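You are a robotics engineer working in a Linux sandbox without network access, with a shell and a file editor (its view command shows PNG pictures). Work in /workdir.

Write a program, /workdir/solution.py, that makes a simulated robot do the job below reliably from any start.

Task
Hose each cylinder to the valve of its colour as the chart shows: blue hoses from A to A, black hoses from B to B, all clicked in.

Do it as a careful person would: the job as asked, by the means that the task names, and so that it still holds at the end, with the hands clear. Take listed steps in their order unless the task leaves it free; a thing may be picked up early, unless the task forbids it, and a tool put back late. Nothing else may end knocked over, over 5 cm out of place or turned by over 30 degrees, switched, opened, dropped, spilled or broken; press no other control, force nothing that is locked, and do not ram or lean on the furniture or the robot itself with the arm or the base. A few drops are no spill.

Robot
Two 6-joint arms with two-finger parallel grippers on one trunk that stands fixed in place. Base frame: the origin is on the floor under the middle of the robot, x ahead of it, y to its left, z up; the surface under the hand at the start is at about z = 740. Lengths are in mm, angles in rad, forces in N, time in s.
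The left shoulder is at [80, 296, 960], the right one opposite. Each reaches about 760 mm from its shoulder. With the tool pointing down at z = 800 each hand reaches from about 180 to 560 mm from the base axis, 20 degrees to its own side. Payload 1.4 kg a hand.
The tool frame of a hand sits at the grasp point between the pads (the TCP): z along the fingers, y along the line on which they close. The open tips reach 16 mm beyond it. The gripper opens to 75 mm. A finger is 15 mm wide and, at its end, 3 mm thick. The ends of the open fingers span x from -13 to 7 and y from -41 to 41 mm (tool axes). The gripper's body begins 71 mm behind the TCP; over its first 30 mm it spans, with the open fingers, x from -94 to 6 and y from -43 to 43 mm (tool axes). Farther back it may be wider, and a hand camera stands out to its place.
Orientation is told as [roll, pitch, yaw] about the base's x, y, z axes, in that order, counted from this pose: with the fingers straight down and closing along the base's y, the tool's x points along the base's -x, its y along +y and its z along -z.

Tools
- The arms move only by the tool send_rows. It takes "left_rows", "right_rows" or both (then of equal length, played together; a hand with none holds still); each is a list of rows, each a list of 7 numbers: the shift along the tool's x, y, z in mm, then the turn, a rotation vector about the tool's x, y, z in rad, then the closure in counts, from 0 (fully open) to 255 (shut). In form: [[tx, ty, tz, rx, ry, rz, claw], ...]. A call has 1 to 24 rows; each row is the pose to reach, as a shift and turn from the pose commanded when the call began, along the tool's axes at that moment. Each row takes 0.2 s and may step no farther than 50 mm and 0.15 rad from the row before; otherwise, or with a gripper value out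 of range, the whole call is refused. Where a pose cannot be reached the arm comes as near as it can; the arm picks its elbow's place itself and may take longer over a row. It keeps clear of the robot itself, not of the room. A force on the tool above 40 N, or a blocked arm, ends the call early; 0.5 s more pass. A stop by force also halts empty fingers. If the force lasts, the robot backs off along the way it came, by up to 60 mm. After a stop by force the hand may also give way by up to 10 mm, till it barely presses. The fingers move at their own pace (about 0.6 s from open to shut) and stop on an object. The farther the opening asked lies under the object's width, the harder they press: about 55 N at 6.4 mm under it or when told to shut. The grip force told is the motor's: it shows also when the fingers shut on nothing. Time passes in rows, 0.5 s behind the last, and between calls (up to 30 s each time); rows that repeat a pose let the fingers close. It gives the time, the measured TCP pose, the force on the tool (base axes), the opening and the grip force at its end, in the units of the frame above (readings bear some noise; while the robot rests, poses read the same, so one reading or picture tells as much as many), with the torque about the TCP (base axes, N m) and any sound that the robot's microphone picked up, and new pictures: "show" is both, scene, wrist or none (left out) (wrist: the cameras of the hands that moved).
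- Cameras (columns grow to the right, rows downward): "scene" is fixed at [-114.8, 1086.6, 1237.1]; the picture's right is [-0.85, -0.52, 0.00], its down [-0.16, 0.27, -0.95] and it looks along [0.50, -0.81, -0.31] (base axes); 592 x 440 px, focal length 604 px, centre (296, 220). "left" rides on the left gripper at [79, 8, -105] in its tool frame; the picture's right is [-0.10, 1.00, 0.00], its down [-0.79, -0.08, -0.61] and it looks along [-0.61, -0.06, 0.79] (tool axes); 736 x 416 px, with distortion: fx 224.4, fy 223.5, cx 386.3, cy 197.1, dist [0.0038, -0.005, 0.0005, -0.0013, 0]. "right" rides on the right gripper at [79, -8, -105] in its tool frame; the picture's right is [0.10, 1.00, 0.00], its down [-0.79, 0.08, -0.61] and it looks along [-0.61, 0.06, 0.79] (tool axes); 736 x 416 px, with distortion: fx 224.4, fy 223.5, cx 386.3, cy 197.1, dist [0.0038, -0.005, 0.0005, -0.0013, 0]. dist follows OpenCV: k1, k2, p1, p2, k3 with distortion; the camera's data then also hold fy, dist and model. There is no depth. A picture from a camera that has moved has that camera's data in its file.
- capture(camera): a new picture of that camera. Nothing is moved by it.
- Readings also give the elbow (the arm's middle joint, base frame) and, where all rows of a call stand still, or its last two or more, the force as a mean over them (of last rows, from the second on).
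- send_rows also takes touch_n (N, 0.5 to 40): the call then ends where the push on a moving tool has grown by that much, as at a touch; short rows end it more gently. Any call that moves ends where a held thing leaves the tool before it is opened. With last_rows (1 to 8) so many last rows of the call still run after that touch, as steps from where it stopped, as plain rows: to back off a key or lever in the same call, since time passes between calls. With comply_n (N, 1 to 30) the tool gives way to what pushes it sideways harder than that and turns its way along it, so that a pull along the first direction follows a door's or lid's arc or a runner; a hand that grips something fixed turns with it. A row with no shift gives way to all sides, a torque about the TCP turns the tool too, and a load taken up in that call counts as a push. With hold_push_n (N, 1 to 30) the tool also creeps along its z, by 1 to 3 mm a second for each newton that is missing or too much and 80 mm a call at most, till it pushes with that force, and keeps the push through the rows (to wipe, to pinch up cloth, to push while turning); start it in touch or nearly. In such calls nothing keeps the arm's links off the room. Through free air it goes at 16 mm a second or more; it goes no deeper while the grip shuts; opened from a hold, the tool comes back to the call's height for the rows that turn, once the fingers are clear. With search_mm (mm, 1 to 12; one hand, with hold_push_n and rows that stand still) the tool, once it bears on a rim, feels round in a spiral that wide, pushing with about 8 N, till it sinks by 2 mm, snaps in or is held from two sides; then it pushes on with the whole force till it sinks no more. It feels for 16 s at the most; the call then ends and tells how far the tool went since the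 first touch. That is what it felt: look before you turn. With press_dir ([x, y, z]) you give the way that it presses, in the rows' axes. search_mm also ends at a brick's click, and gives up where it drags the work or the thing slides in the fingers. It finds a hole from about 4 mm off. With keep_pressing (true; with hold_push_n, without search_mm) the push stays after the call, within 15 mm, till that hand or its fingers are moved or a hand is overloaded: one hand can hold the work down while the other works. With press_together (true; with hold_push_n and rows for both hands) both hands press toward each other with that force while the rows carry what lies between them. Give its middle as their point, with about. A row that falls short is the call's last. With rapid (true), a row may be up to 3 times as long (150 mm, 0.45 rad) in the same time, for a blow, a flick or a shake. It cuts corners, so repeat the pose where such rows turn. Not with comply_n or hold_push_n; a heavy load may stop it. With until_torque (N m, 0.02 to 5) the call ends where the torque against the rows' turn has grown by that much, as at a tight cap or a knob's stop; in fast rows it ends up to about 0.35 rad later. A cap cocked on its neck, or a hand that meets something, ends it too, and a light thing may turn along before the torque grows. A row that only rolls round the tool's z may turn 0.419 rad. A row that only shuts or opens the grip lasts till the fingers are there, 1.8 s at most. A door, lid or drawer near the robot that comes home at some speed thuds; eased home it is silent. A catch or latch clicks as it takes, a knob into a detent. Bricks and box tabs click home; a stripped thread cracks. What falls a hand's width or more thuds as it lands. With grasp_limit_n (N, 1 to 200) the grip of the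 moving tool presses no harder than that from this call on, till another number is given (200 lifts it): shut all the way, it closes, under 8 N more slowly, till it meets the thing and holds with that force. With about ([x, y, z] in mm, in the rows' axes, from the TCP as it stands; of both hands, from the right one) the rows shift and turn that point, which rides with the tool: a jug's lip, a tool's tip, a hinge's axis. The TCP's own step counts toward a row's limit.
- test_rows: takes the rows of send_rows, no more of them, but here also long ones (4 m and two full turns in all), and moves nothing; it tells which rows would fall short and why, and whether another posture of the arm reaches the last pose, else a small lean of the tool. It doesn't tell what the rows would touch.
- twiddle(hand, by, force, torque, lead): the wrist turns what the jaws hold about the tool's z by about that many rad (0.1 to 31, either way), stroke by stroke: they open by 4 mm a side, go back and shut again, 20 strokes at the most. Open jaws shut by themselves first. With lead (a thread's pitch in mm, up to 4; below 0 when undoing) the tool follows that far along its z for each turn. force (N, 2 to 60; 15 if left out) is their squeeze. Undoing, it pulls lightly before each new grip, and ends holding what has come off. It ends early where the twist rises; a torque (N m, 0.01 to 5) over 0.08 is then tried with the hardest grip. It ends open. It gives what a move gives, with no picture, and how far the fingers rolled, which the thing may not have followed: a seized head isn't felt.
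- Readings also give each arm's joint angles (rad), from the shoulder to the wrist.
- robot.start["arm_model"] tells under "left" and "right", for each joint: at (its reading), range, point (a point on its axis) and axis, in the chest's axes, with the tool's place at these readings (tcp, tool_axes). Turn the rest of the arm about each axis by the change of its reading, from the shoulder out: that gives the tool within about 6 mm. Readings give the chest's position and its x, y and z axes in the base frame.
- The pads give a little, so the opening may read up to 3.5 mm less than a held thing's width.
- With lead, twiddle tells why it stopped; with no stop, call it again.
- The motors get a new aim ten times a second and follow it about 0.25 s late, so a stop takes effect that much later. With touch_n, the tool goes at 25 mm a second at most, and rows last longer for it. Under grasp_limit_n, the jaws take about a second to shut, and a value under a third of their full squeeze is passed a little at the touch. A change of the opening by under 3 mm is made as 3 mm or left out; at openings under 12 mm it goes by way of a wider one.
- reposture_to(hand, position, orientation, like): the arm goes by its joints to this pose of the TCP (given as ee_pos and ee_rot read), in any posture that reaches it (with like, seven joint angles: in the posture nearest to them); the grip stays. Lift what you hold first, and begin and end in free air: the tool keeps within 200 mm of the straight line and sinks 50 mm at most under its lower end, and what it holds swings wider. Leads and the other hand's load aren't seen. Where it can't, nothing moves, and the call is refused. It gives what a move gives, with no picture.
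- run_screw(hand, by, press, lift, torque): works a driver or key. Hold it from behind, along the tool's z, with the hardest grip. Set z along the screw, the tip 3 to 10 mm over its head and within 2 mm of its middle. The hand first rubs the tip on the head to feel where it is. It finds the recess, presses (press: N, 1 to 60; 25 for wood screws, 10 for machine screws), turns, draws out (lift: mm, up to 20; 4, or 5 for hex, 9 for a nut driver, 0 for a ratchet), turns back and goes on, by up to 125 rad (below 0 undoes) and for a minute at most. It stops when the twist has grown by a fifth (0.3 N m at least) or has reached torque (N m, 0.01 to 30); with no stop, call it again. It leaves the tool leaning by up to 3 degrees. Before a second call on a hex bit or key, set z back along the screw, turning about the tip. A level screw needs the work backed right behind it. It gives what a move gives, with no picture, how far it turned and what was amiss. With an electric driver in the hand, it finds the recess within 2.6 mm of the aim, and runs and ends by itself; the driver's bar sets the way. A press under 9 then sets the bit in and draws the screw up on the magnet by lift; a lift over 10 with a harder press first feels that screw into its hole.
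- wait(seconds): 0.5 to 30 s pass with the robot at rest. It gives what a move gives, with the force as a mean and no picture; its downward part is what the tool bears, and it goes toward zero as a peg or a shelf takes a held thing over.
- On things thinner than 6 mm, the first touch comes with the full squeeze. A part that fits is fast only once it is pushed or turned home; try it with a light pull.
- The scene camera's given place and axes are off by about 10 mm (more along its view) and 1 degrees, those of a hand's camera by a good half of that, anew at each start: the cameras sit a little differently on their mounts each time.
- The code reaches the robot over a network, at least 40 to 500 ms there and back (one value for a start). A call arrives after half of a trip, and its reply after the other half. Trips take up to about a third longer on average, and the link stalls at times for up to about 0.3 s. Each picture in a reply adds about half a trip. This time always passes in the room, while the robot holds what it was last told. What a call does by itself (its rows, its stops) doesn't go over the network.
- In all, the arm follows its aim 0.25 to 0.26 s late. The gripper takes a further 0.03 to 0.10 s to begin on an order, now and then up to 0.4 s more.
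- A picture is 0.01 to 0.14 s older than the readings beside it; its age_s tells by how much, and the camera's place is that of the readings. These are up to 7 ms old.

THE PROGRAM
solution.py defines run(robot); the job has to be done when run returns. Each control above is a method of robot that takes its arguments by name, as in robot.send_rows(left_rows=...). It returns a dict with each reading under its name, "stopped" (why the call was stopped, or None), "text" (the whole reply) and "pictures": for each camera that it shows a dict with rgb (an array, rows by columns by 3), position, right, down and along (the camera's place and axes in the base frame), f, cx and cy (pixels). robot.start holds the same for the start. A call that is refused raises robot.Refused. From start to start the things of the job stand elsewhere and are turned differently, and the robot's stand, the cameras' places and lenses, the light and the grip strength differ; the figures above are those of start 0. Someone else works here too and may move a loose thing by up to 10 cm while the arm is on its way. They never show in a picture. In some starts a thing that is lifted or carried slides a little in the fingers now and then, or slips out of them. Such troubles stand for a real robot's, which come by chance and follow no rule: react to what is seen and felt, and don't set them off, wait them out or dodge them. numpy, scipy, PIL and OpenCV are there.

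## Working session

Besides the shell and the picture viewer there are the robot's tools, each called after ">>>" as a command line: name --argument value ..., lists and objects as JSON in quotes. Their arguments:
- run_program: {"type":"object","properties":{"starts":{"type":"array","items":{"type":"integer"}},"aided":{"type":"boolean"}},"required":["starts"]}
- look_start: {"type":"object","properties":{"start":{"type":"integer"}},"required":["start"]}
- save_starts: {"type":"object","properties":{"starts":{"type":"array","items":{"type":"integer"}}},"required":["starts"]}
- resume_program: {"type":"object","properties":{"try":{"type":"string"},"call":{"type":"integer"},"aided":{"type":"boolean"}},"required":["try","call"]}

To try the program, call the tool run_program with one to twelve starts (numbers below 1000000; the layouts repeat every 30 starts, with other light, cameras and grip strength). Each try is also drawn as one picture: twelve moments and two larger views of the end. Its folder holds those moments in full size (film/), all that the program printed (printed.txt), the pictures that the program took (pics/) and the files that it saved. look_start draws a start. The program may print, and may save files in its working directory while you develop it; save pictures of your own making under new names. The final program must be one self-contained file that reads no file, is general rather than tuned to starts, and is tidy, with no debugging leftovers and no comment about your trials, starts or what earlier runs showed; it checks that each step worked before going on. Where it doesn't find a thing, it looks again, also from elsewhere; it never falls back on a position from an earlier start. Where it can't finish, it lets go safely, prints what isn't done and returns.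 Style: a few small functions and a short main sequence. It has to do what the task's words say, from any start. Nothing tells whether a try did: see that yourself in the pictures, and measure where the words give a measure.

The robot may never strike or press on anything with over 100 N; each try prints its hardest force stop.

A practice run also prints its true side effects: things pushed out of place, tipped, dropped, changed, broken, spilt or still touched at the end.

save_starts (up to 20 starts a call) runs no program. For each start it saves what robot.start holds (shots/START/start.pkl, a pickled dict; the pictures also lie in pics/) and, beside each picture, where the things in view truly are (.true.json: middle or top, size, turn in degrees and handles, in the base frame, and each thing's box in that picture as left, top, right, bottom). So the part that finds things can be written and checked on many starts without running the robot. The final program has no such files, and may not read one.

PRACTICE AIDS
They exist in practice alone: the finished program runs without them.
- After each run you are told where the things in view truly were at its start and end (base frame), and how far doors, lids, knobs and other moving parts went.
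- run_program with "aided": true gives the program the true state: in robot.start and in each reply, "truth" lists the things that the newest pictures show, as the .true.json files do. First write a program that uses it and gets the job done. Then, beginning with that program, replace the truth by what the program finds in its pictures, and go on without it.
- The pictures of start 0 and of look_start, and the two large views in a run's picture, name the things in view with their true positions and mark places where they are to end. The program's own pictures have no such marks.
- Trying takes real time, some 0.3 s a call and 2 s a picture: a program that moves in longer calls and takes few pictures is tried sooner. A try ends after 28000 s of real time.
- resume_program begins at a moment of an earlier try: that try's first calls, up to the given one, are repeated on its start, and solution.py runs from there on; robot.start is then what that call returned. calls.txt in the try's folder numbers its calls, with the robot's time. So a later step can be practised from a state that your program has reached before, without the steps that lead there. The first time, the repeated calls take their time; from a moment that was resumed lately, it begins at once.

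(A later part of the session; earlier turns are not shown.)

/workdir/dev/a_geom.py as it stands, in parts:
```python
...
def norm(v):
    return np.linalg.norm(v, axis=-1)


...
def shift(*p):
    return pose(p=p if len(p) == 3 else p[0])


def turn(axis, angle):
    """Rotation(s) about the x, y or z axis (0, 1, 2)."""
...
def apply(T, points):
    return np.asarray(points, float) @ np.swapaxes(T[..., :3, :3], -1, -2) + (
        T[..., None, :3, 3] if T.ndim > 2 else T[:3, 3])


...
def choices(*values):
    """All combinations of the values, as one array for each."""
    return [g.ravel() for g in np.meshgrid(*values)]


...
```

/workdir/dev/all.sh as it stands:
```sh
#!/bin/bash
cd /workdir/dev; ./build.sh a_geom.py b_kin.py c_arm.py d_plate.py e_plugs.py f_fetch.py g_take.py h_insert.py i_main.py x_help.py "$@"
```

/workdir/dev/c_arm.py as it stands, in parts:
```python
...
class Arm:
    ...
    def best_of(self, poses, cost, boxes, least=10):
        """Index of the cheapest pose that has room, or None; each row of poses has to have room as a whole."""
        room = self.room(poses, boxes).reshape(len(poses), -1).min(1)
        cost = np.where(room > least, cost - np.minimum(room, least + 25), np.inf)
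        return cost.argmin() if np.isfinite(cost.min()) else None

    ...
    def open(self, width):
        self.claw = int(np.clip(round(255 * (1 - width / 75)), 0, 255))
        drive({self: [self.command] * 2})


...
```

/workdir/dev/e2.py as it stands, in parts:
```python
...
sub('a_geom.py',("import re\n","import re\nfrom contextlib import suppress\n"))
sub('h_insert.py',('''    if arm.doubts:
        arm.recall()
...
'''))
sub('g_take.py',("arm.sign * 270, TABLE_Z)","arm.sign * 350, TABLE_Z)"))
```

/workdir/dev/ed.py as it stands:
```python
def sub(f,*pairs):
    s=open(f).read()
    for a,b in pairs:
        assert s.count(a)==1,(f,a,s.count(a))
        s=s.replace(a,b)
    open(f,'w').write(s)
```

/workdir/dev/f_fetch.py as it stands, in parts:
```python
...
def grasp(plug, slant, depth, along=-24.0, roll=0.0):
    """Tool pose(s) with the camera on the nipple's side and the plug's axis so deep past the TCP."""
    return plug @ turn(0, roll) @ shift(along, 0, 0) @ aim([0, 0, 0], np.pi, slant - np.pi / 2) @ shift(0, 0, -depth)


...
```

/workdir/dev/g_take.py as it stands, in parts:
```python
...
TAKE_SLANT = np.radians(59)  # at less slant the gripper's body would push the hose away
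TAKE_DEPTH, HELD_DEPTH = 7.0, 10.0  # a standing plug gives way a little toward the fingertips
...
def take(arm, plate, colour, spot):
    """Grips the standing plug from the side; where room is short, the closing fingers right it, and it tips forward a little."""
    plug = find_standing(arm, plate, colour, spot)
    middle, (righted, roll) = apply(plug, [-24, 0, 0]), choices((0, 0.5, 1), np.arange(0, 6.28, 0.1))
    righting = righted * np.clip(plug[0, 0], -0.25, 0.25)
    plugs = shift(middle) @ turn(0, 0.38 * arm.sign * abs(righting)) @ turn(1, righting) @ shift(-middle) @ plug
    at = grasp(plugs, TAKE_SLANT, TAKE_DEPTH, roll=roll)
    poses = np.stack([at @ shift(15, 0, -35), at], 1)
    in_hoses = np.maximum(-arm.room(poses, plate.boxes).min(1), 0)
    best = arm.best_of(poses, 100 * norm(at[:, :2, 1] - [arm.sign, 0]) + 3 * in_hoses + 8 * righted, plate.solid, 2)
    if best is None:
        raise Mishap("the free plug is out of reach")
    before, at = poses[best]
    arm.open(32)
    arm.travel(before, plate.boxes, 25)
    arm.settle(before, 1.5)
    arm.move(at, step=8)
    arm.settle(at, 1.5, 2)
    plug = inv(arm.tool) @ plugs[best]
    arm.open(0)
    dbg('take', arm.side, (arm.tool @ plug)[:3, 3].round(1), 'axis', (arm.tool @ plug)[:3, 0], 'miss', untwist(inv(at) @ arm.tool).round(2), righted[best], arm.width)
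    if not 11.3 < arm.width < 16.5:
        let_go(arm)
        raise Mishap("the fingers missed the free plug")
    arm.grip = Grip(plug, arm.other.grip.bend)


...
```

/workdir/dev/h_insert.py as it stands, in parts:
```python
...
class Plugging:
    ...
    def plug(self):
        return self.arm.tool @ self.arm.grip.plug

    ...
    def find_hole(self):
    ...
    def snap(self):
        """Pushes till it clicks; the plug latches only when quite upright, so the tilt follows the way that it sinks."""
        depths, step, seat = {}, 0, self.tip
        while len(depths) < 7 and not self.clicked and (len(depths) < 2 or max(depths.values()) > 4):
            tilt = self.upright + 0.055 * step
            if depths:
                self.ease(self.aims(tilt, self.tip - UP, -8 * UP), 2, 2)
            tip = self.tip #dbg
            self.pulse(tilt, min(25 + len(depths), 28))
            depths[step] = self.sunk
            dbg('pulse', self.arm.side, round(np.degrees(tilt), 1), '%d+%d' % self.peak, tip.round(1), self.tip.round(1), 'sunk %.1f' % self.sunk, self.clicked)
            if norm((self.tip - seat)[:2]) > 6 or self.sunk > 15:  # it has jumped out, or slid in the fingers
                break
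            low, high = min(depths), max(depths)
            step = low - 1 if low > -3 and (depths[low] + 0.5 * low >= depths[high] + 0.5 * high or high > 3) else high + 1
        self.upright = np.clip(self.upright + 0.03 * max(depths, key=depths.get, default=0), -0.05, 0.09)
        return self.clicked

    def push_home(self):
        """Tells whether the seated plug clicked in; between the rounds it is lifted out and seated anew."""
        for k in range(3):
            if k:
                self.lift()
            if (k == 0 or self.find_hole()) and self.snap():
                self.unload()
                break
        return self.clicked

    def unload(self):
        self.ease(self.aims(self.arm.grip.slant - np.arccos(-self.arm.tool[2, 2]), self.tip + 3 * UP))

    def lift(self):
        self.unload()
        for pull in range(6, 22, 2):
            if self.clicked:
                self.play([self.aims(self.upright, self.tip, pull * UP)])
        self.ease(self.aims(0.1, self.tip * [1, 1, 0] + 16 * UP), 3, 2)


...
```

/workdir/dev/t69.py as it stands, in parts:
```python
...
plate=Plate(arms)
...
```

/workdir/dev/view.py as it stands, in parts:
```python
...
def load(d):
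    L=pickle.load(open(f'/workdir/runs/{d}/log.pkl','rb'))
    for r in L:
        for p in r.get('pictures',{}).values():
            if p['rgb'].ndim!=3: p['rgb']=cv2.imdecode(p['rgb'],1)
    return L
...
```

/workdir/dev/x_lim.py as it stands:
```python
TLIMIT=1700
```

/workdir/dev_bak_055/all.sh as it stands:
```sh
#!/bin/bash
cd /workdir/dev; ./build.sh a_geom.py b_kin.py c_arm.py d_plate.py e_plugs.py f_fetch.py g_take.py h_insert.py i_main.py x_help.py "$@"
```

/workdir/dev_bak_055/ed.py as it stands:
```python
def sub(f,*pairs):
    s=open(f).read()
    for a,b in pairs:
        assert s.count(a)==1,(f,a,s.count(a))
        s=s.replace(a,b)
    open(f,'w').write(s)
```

```bash
cd /workdir/dev; cat > t111.py <<'E'
from t69 import *
import re
def nums(s): return [float(x) for x in re.findall(r'-?\d+\.?\d*',s)]
R=pickle.load(open('/workdir/v/takes.pkl','rb'))
for r in R:
    st=r['st']; plate.place=st['place']; plate.chart=st['chart']; plate.hoses=st['hoses']
    if plate.place[0]>425 or not r['take'] or not r['t']: continue
    for a,e,q in zip(arms,st['err'],st['q']): a.error=e; a.q=q
    arm=arms[r['k']]; plug=r['plug']; middle=apply(plug,[-24,0,0]); roll=np.arange(0,6.28,0.1); o=''
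    for righted in (0,.5,1):
        plugs=shift(middle)@turn(1,righted*np.clip(plug[0,0],-.25,.25))@shift(-middle)@plug
        at=grasp(plugs,TAKE_SLANT,TAKE_DEPTH,roll=roll); poses=np.stack([at@shift(15,0,-35),at],1)
        room=arm.room(poses,plate.solid).min(1); hos=arm.room(poses,plate.boxes).min(1); c=100*norm(at[:,:2,1]-[arm.sign,0])+3*np.maximum(-hos,0)
        c=np.where(room>2,c-np.minimum(room,27),999); i=c.argmin()
        o+=' | %3.0f room %2.0f/%2.0f psi %3.0f'%(c[i],room[i],hos[i],np.degrees(np.arcsin(at[i,1,1])))
    v=nums(r['take'].split('take')[1])
    print(r['d'][2]+r['d'][-3:],'lr'[r['k']],'x%.0f side %3.0f fwd %2.0f true %2d'%(plug[0,3],-np.degrees(plug[0,0]),np.degrees(arm.sign*plug[1,0]),r['t']['tilt']),o,' r',v[-2],v[-1])
E
python3 t111.py
```

```text
5127 l x265 side  10 fwd 11 true 15  | -12 room 15/15 psi  -1 | -12 room 15/15 psi  -1 | -13 room 15/15 psi  -1  r 0.0 13.3
5127 r x267 side   8 fwd 12 true 16  | -13 room 15/15 psi  -1 | -14 room 15/15 psi  -1 | -14 room 15/15 psi  -1  r 0.0 13.6
5127 l x226 side  -9 fwd 11 true 14  |  12 room  3/ 3 psi  -9 |   4 room 12/12 psi  -9 |  -5 room 10/10 psi  -3  r 1.0 13.3
5127 r x233 side  -9 fwd 11 true 13  |   9 room  4/ 4 psi  -7 |  -1 room 14/14 psi  -7 |  -8 room 11/11 psi  -2  r 1.0 13.6
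5127 r x227 side  -9 fwd 11 true 13  |  16 room  7/ 7 psi -13 |   2 room 10/10 psi  -7 |  -5 room  7/ 7 psi  -2  r 1.0 13.6
5127 l x229 side  -8 fwd 11 true  4  |   7 room  8/ 8 psi  -9 |  -0 room 15/15 psi  -9 |  -7 room 12/12 psi  -3  r 1.0 13.6
5127 l x229 side -15 fwd 11 true  4  |  59 room  3/-4 psi -29 |  14 room  8/ 8 psi -12 |  -3 room 15/15 psi  -7  r 1.0 11.9
5140 l x232 side  -8 fwd 11 true 90  |   6 room  9/ 9 psi  -9 |   0 room  5/ 5 psi  -3 |  -9 room 14/14 psi  -3  r 1.0 13.5
5140 r x225 side  -8 fwd 11 true 13  |  15 room  7/ 7 psi -13 |   2 room 10/10 psi  -7 |  -3 room  6/ 6 psi  -1  r 1.0 13.5
5140 l x233 side  -8 fwd 11 true 14  |   6 room  9/ 9 psi  -9 |  -0 room  6/ 6 psi  -3 |  -9 room 15/15 psi  -3  r 1.0 13.2
5140 r x271 side   7 fwd 11 true 13  |  19 room 15/-9 psi   5 |  -3 room 15/-1 psi   5 | -13 room 15/ 1 psi  -1  r 1.0 13.5
5140 r x263 side -13 fwd 11 true 14  |   1 room  8/ 8 psi  -5 |  -9 room 11/11 psi   1 | -13 room 14/ 8 psi   1  r 0.5 0.0
5140 r x264 side -14 fwd 11 true 14  |   3 room  7/ 7 psi  -5 | -10 room 11/11 psi   0 | -14 room 14/ 6 psi   0  r 0.5 12.0
5140 r x255 side  51 fwd 10 true 22  | 999 room -2/-38 psi  79 | 223 room  2/-35 psi  73 | 189 room  2/-35 psi  47  r 1.0 1.8
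5140 r x261 side  42 fwd 11 true 37  | 154 room  8/-22 psi  54 | 127 room 10/-20 psi  43 | 117 room  9/-20 psi  37  r 1.0 13.5
5144 l x270 side   9 fwd 11 true 16  | -11 room 14/14 psi   2 | -11 room 14/14 psi   2 | -11 room 14/14 psi   2  r 0.0 13.5
5144 r x232 side  -9 fwd 11 true 13  |   8 room  4/ 4 psi  -7 |  -1 room 14/14 psi  -7 |  -8 room 11/11 psi  -2  r 1.0 13.5
5144 l x233 side  -6 fwd 11 true 13  |   2 room  9/ 9 psi  -7 |  -3 room 14/14 psi  -7 |  -9 room 11/11 psi  -1  r 1.0 13.5
5144 r x231 side  -8 fwd 11 true 11  |   7 room  5/ 5 psi  -7 |  -1 room 14/14 psi  -7 |  -7 room 10/10 psi  -1  r 1.0 13.5
5144 r x226 side  -6 fwd 11 true 13  |   7 room  5/ 5 psi  -7 |   0 room 12/12 psi  -7 |  -4 room  6/ 6 psi  -1  r 1.0 13.5
5144 l x234 side  -7 fwd 11 true 13  |   3 room  9/ 9 psi  -7 |  -3 room 14/14 psi  -7 | -10 room 12/12 psi  -1  r 1.0 13.2
5144 l x233 side -14 fwd 11 true  4  |  28 room  3/ 3 psi -18 |   6 room  6/ 6 psi  -7 |  -7 room  8/ 8 psi  -1  r 1.0 13.5
5144 l x234 side -13 fwd 11 true  0  |  18 room  4/ 4 psi -12 |   4 room  7/ 7 psi  -6 |  -7 room  9/ 9 psi  -1  r 1.0 11.9
6152 r x268 side   8 fwd 11 true 15  | -13 room 14/14 psi  -1 | -14 room 15/15 psi  -1 | -14 room 15/15 psi  -1  r 0.0 13.6
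6152 l x230 side  -8 fwd 11 true 12  |   7 room  8/ 8 psi  -9 |   1 room 15/15 psi  -9 |  -7 room 13/13 psi  -3  r 1.0 13.4
6152 l x228 side -14 fwd 11 true 16  |  47 room  3/ 2 psi -29 |  13 room  8/ 8 psi -12 |  -3 room  4/ 4 psi  -1  r 1.0 0.0
6152 l x225 side -15 fwd 11 true 17  | 117 room  2/-15 psi -43 |  23 room  3/ 3 psi -15 |   2 room  5/ 5 psi  -4  r 1.0 11.6
6157 r x234 side  -8 fwd 11 true 13  |   7 room  6/ 6 psi  -7 |  -3 room 15/15 psi  -7 | -10 room 12/12 psi  -2  r 1.0 13.4
6157 l x265 side  10 fwd 11 true 14  |  -3 room 15/ 0 psi   7 |  -9 room 15/-1 psi   2 | -12 room 15/10 psi   2  r 0.5 13.6
6158 r x233 side  -9 fwd 11 true 13  |   8 room  5/ 5 psi  -7 |  -2 room 14/14 psi  -7 |  -9 room 12/12 psi  -2  r 1.0 12.0
6158 l x227 side  -7 fwd 11 true 12  |   7 room  8/ 8 psi  -9 |   0 room 15/15 psi  -9 |  -6 room 11/11 psi  -3  r 1.0 13.4
6158 l x228 side -13 fwd 11 true 16  |  38 room  2/ 2 psi -23 |   9 room  3/ 3 psi  -6 |  -3 room 14/14 psi  -6  r 1.0 0.0
6160 r x225 side  -9 fwd 11 true 12  |  19 room  4/ 4 psi -13 |   4 room  8/ 8 psi  -7 |  -3 room  6/ 6 psi  -2  r 1.0 13.4
6160 l x234 side  -8 fwd 11 true 14  |   4 room 11/11 psi  -9 |  -2 room  7/ 7 psi  -3 |  -9 room 15/15 psi  -3  r 1.0 12.0
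6160 l x229 side -11 fwd 11 true 16  |  27 room  4/ 4 psi -18 |   6 room  5/ 5 psi  -6 |  -4 room  5/ 5 psi  -1  r 1.0 0.0
6160 l x229 side -11 fwd 11 true 14  |  19 room  2/ 2 psi -12 |   5 room  6/ 6 psi  -6 |  -4 room  5/ 5 psi  -1  r 1.0 12.8
6161 r x236 side -10 fwd 11 true 13  |   8 room  5/ 5 psi  -7 |  -1 room 14/14 psi  -7 | -11 room 14/14 psi  -2  r 1.0 11.9
6161 l x270 side   7 fwd 11 true 13  |  41 room 14/-11 psi  13 |  22 room 14/-8 psi   7 |   0 room 14/-1 psi   7  r 1.0 11.9
6164 r x267 side   8 fwd 11 true 15  | -13 room 15/15 psi  -1 | -13 room 15/15 psi  -1 | -14 room 15/15 psi  -1  r 0.0 13.4
6164 l x263 side  11 fwd 11 true 14  |  19 room 15/-5 psi  10 |  -7 room 15/ 2 psi   5 | -13 room 14/ 2 psi  -1  r 1.0 11.5
6164 l x253 side  21 fwd 19 true 14  |  61 room 14/-9 psi  27 |  32 room 14/-9 psi  11 |   0 room 13/-1 psi   5  r 1.0 0.0
6164 l x231 side  24 fwd 11 true 21  |  28 room 14/-2 psi  19 |  11 room 13/ 4 psi  13 |   0 room 13/11 psi   8  r 1.0 0.0
6164 l x232 side  11 fwd 11 true 29  |  -6 room 14/ 7 psi   5 | -13 room 14/ 8 psi  -1 | -13 room 14/14 psi  -1  r 0.5 0.0
6166 r x230 side  -9 fwd 11 true 12  |  10 room  3/ 3 psi  -7 |   1 room 12/12 psi  -7 |  -6 room  9/ 9 psi  -2  r 1.0 13.3
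6166 l x227 side  -6 fwd 11 true 11  |   4 room 11/11 psi  -8 |  -1 room 15/15 psi  -8 |  -6 room 10/10 psi  -3  r 1.0 13.7
6166 l x228 side -12 fwd 11 true 16  |  32 room  2/ 2 psi -20 |   7 room  8/ 8 psi  -9 |  -4 room  9/ 9 psi  -3  r 1.0 0.0
6166 l x227 side -10 fwd 11 true 15  |  26 room  4/ 4 psi -17 |   6 room  5/ 5 psi  -6 |  -4 room 15/15 psi  -6  r 1.0 0.0
6166 l x227 side -10 fwd 11 true 16  |  14 room  2/ 2 psi  -9 |   5 room 11/11 psi  -9 |  -5 room 11/11 psi  -3  r 1.0 0.0
6170 r x225 side  -8 fwd 11 true 12  |  18 room  4/ 4 psi -13 |   4 room  9/ 9 psi  -7 |  -3 room  5/ 5 psi  -2  r 1.0 13.3
6170 l x270 side   8 fwd 11 true 14  |  22 room 15/-8 psi   7 |  -2 room 15/-0 psi   7 | -13 room 15/ 2 psi   1  r 1.0 13.3
6170 l x257 side   2 fwd 11 true 40  | -10 room 15/ 7 psi   3 | -10 room 15/ 9 psi   3 | -10 room 15/12 psi   3  r 0.0 13.7
6174 r x236 side  -9 fwd 11 true 13  |   7 room  6/ 6 psi  -7 |  -2 room 15/15 psi  -7 | -11 room 14/14 psi  -2  r 1.0 11.9
6174 l x226 side  -3 fwd 11 true 10  |  -1 room 15/15 psi  -8 |  -2 room  6/ 6 psi  -2 |  -6 room 10/10 psi  -2  r 0.0 13.3
```

```bash
cd /workdir/dev; python3 - <<'E'
import re,glob,collections
C=collections.Counter()
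for f in sorted(glob.glob('/workdir/runs/05[2356]_start*/notes.txt')):
    seq=[]
    for l in open(f):
        if 'STEP' in l: hose=re.search(r'\((.*?)\)',l)[1]
        m=re.search(r'pulse (\w+) (\S+) (\S+) \[(.*?)\] \[(.*?)\] sunk (\S+) (\w+)',l)
        if m:
            seq.append('%.0f:%s'%(float(m[2]),m[6]))
            if m[7]=='True':
                C[len(seq),round(float(m[2]))]+=1
                if len(seq)>2: print(f[14:26],hose,m[1][0],*seq)
                seq=[]
        elif 'land' in l: seq=[]
print(sorted(C.items()))
E
```

```text
052_start68/ 1, 11 l 1:6.0 -2:6.0 4:7.2 7:10.1
052_start96/ 4, 2 r 1:6.7 -2:8.7 -5:12.5
053_start113 1, 11 l 1:8.1 -3:8.6 -6:9.0 -9:9.3 4:11.6
053_start113 4, 2 r 1:5.2 -3:5.8 -6:9.2
053_start120 4, 2 r 1:7.2 -3:7.6 -6:7.9 -9:8.0 4:8.4 7:12.0
053_start121 8, 6 l 1:4.1 -3:5.2 -6:6.2 -9:11.0
053_start121 0, 10 r 1:8.0 -3:8.2 -6:8.1 -9:8.3 4:12.2
053_start121 1, 11 l 1:2.7 -3:8.8 -6:13.3
053_start130 8, 6 r 1:6.1 -3:6.6 -6:6.3 -9:6.1 4:9.6
053_start130 4, 2 r 1:6.7 -3:6.7 -6:6.7 -9:6.0 4:10.4
053_start130 1, 11 l 1:7.4 -3:7.6 -6:7.6 -9:6.5 4:11.0
053_start133 1, 11 l 1:5.7 -3:6.9 -6:10.8
053_start136 8, 6 r 1:3.8 -3:4.8 -6:6.5 -9:8.2
053_start137 9, 7 l 1:6.1 -3:6.6 -6:10.3
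053_start92/ 1, 11 l 1:5.9 -3:6.6 -6:6.2 -9:4.8 4:9.8
055_start144 5, 3 l 1:6.3 -2:7.7 -6:11.9
055_start144 0, 10 r 1:6.9 -2:7.8 -6:11.8
055_start145 1, 11 l 1:4.8 -2:5.5 -6:7.2 -9:9.4
055_start148 4, 2 r 1:10.2 -2:11.3 -6:11.3 -9:11.7 4:13.8
056_start157 0, 10 r 1:8.2 -2:9.7 -6:13.8
056_start160 0, 10 r 1:6.6 -2:8.4 -6:12.0
056_start161 1, 11 l 1:8.5 -2:8.4 4:10.9
056_start176 1, 11 l 1:4.9 -2:5.9 -6:9.4
[((1, -1), 3), ((1, 1), 336), ((2, -3), 4), ((2, -2), 32), ((3, -6), 9), ((3, -5), 1), ((3, 4), 1), ((4, -9), 3), ((4, 7), 1), ((5, 4), 7), ((6, 7), 1)]
```

```bash
cd /workdir/dev; python3 - <<'E'
from ed import sub
sub('g_take.py',("""    middle, (righted, roll) = apply(plug, [-24, 0, 0]), choices((0, 0.5, 1), np.arange(0, 6.28, 0.1))
    righting = righted * np.clip(plug[0, 0], -0.25, 0.25)
    plugs = shift(middle) @ turn(0, 0.38 * arm.sign * abs(righting)) @ turn(1, righting) @ shift(-middle) @ plug
""","""    middle, (righting, roll) = apply(plug, [-24, 0, 0]), choices(np.arange(-8, 9) * 0.025, np.arange(0, 6.28, 0.05))
    plugs = shift(middle) @ turn(1, righting) @ shift(-middle) @ plug
"""),("where room is short, the closing fingers right it, and it tips forward a little.","where room is short, the closing fingers right it a little."),
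("    best = arm.best_of(poses, 100 * norm(at[:, :2, 1] - [arm.sign, 0]) + 3 * in_hoses + 8 * righted, plate.solid, 2)\n",
"    cost = 100 * norm(at[:, :2, 1] - [arm.sign, 0]) + 3 * in_hoses + abs(righting / 0.04) ** 3\n    best = arm.best_of(poses, cost, plate.solid, 2)\n"),
("righted[best], arm.width","righting[best].round(3), arm.width"))
sub('h_insert.py',("while len(depths) < 7 and","while len(depths) < 5 and"),("or high > 3) else","or high > 1) else"))
E
cat > t112.py <<'E'
from t69 import *
R=pickle.load(open('/workdir/v/takes.pkl','rb')); o=[]
for r in R:
    st=r['st']; plate.place=st['place']; plate.chart=st['chart']; plate.hoses=st['hoses']
    if not r['take'] or not r['t']: continue
    for a,e,q in zip(arms,st['err'],st['q']): a.error=e; a.q=q
    arm=arms[r['k']]; plug=r['plug']
    middle, (righting, roll) = apply(plug, [-24, 0, 0]), choices(np.arange(-8, 9) * 0.025, np.arange(0, 6.28, 0.05))
    plugs = shift(middle) @ turn(1, righting) @ shift(-middle) @ plug
    at = grasp(plugs, TAKE_SLANT, TAKE_DEPTH, roll=roll)
    poses = np.stack([at @ shift(15, 0, -35), at], 1)
    in_hoses = np.maximum(-arm.room(poses, plate.boxes).min(1), 0)
    cost = 100 * norm(at[:, :2, 1] - [arm.sign, 0]) + 3 * in_hoses + abs(righting / 0.04) ** 3
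    i = arm.best_of(poses, cost, plate.solid, 2)
    if i is None: o.append((plate.place[0],'none')); continue
    o.append((round(plate.place[0]/50),'%s x%.0f s%.0f r%.1f psi%.0f room%.0f h%.0f'%('lr'[r['k']],plug[0,3],-np.degrees(plug[0,0]),-np.degrees(righting[i]),np.degrees(np.arcsin(at[i,1,1])),arm.room(poses[i],plate.solid).min(),in_hoses[i])))
for k in (8,9,10): print(k,' | '.join(sorted(s for a,s in o if a==k)[::1 if k==8 else 3]))
E
python3 t112.py
```

```text
8 l x225 s-15 r-5.7 psi-21 room3 h0 | l x226 s-3 r-2.9 psi-5 room15 h0 | l x226 s-9 r-2.9 psi-9 room9 h0 | l x227 s-10 r-2.9 psi-9 room6 h0 | l x227 s-10 r-2.9 psi-9 room8 h0 | l x227 s-6 r-1.4 psi-8 room14 h0 | l x227 s-7 r-2.9 psi-9 room14 h0 | l x228 s-12 r-2.9 psi-9 room2 h0 | l x228 s-13 r-4.3 psi-9 room4 h0 | l x228 s-14 r-4.3 psi-9 room2 h0 | l x229 s-11 r-2.9 psi-9 room6 h0 | l x229 s-11 r-2.9 psi-9 room6 h0 | l x229 s-15 r-4.3 psi-12 room3 h0 | l x229 s-8 r-2.9 psi-9 room15 h0 | l x230 s-8 r-2.9 psi-9 room15 h0 | l x231 s24 r2.9 psi16 room13 h1 | l x232 s-8 r-2.9 psi-9 room15 h0 | l x232 s11 r2.9 psi-1 room14 h0 | l x233 s-14 r-2.9 psi-9 room4 h0 | l x233 s-6 r-2.9 psi-7 room14 h0 | l x233 s-8 r-2.9 psi-9 room15 h0 | l x234 s-13 r-2.9 psi-9 room6 h0 | l x234 s-7 r-2.9 psi-7 room14 h0 | l x234 s-8 r-1.4 psi-9 room14 h0 | l x253 s21 r4.3 psi19 room14 h8 | l x257 s2 r1.4 psi-0 room15 h0 | l x263 s11 r4.3 psi5 room15 h1 | l x265 s10 r-0.0 psi1 room15 h0 | l x265 s10 r2.9 psi4 room15 h0 | l x270 s7 r4.3 psi7 room14 h7 | l x270 s8 r4.3 psi7 room15 h0 | l x270 s9 r1.4 psi-1 room14 h0 | r x225 s-8 r-2.9 psi-7 room6 h0 | r x225 s-8 r-2.9 psi-7 room8 h0 | r x225 s-9 r-2.9 psi-7 room5 h0 | r x226 s-6 r-2.9 psi-7 room11 h0 | r x227 s-9 r-2.9 psi-7 room7 h0 | r x230 s-9 r-2.9 psi-7 room9 h0 | r x231 s-8 r-2.9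 psi-7 room11 h0 | r x232 s-9 r-2.9 psi-7 room11 h0 | r x233 s-9 r-2.9 psi-10 room15 h0 | r x233 s-9 r-2.9 psi-7 room11 h0 | r x234 s-8 r-2.9 psi-7 room12 h0 | r x236 s-10 r-2.9 psi-7 room11 h0 | r x236 s-9 r-2.9 psi-7 room12 h0 | r x255 s51 r7.2 psi71 room2 h35 | r x261 s42 r4.3 psi45 room9 h20 | r x263 s-13 r-2.9 psi-5 room14 h0 | r x264 s-14 r-2.9 psi-5 room14 h0 | r x267 s8 r-0.0 psi-1 room15 h0 | r x267 s8 r-0.0 psi-1 room15 h0 | r x268 s8 r1.4 psi-1 room15 h0 | r x271 s7 r4.3 psi5 room15 h0
9 l x246 s-5 r-2.9 psi0 room14 h0 | l x248 s-7 r-1.4 psi-3 room14 h0 | l x257 s-8 r-2.9 psi-1 room14 h0 | l x259 s23 r1.4 psi2 room13 h0 | l x261 s-9 r-2.9 psi-0 room15 h0 | l x262 s16 r1.4 psi0 room14 h0 | l x264 s26 r1.4 psi1 room13 h0 | l x267 s20 r1.4 psi-0 room13 h0 | l x303 s13 r2.9 psi5 room14 h0 | l x322 s-20 r-0.0 psi-2 room3 h0 | r x250 s-6 r-2.9 psi-0 room15 h0 | r x251 s-13 r-2.9 psi-8 room15 h0 | r x254 s-10 r-1.4 psi-4 room13 h0 | r x258 s-8 r-1.4 psi-2 room13 h0 | r x264 s-11 r-2.9 psi-2 room15 h0 | r x312 s-24 r-1.4 psi-4 room13 h0
10 l x283 s-11 r-1.4 psi-1 room14 h0 | l x299 s-7 r-1.4 psi-0 room15 h0 | l x304 s-7 r-1.4 psi-0 room15 h0 | l x315 s-9 r-1.4 psi-0 room15 h0 | r x294 s-10 r-1.4 psi1 room14 h0 | r x300 s-7 r-0.0 psi-1 room15 h0 | r x304 s-10 r-1.4 psi1 room14 h0 | r x314 s-9 r-0.0 psi1 room15 h0
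```

```bash
cd /workdir/dev; python3 - <<'E'
from ed import sub
sub('h_insert.py',('''        """Tells whether the seated plug clicked in; between the rounds it is lifted out and seated anew."""
        for k in range(3):
            if k:
                self.lift()
            if (k == 0 or self.find_hole()) and self.snap():
                self.unload()
                break
        return self.clicked
''','''        """Tells whether the seated plug clicked in, at once or after being lifted out and seated anew."""
        if not self.snap():
            self.lift()
            if not (self.find_hole() and self.snap()):
                return False
        self.unload()
        return True
'''))
E
./all.sh x_lim.py
```

```text
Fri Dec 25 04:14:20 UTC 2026
```

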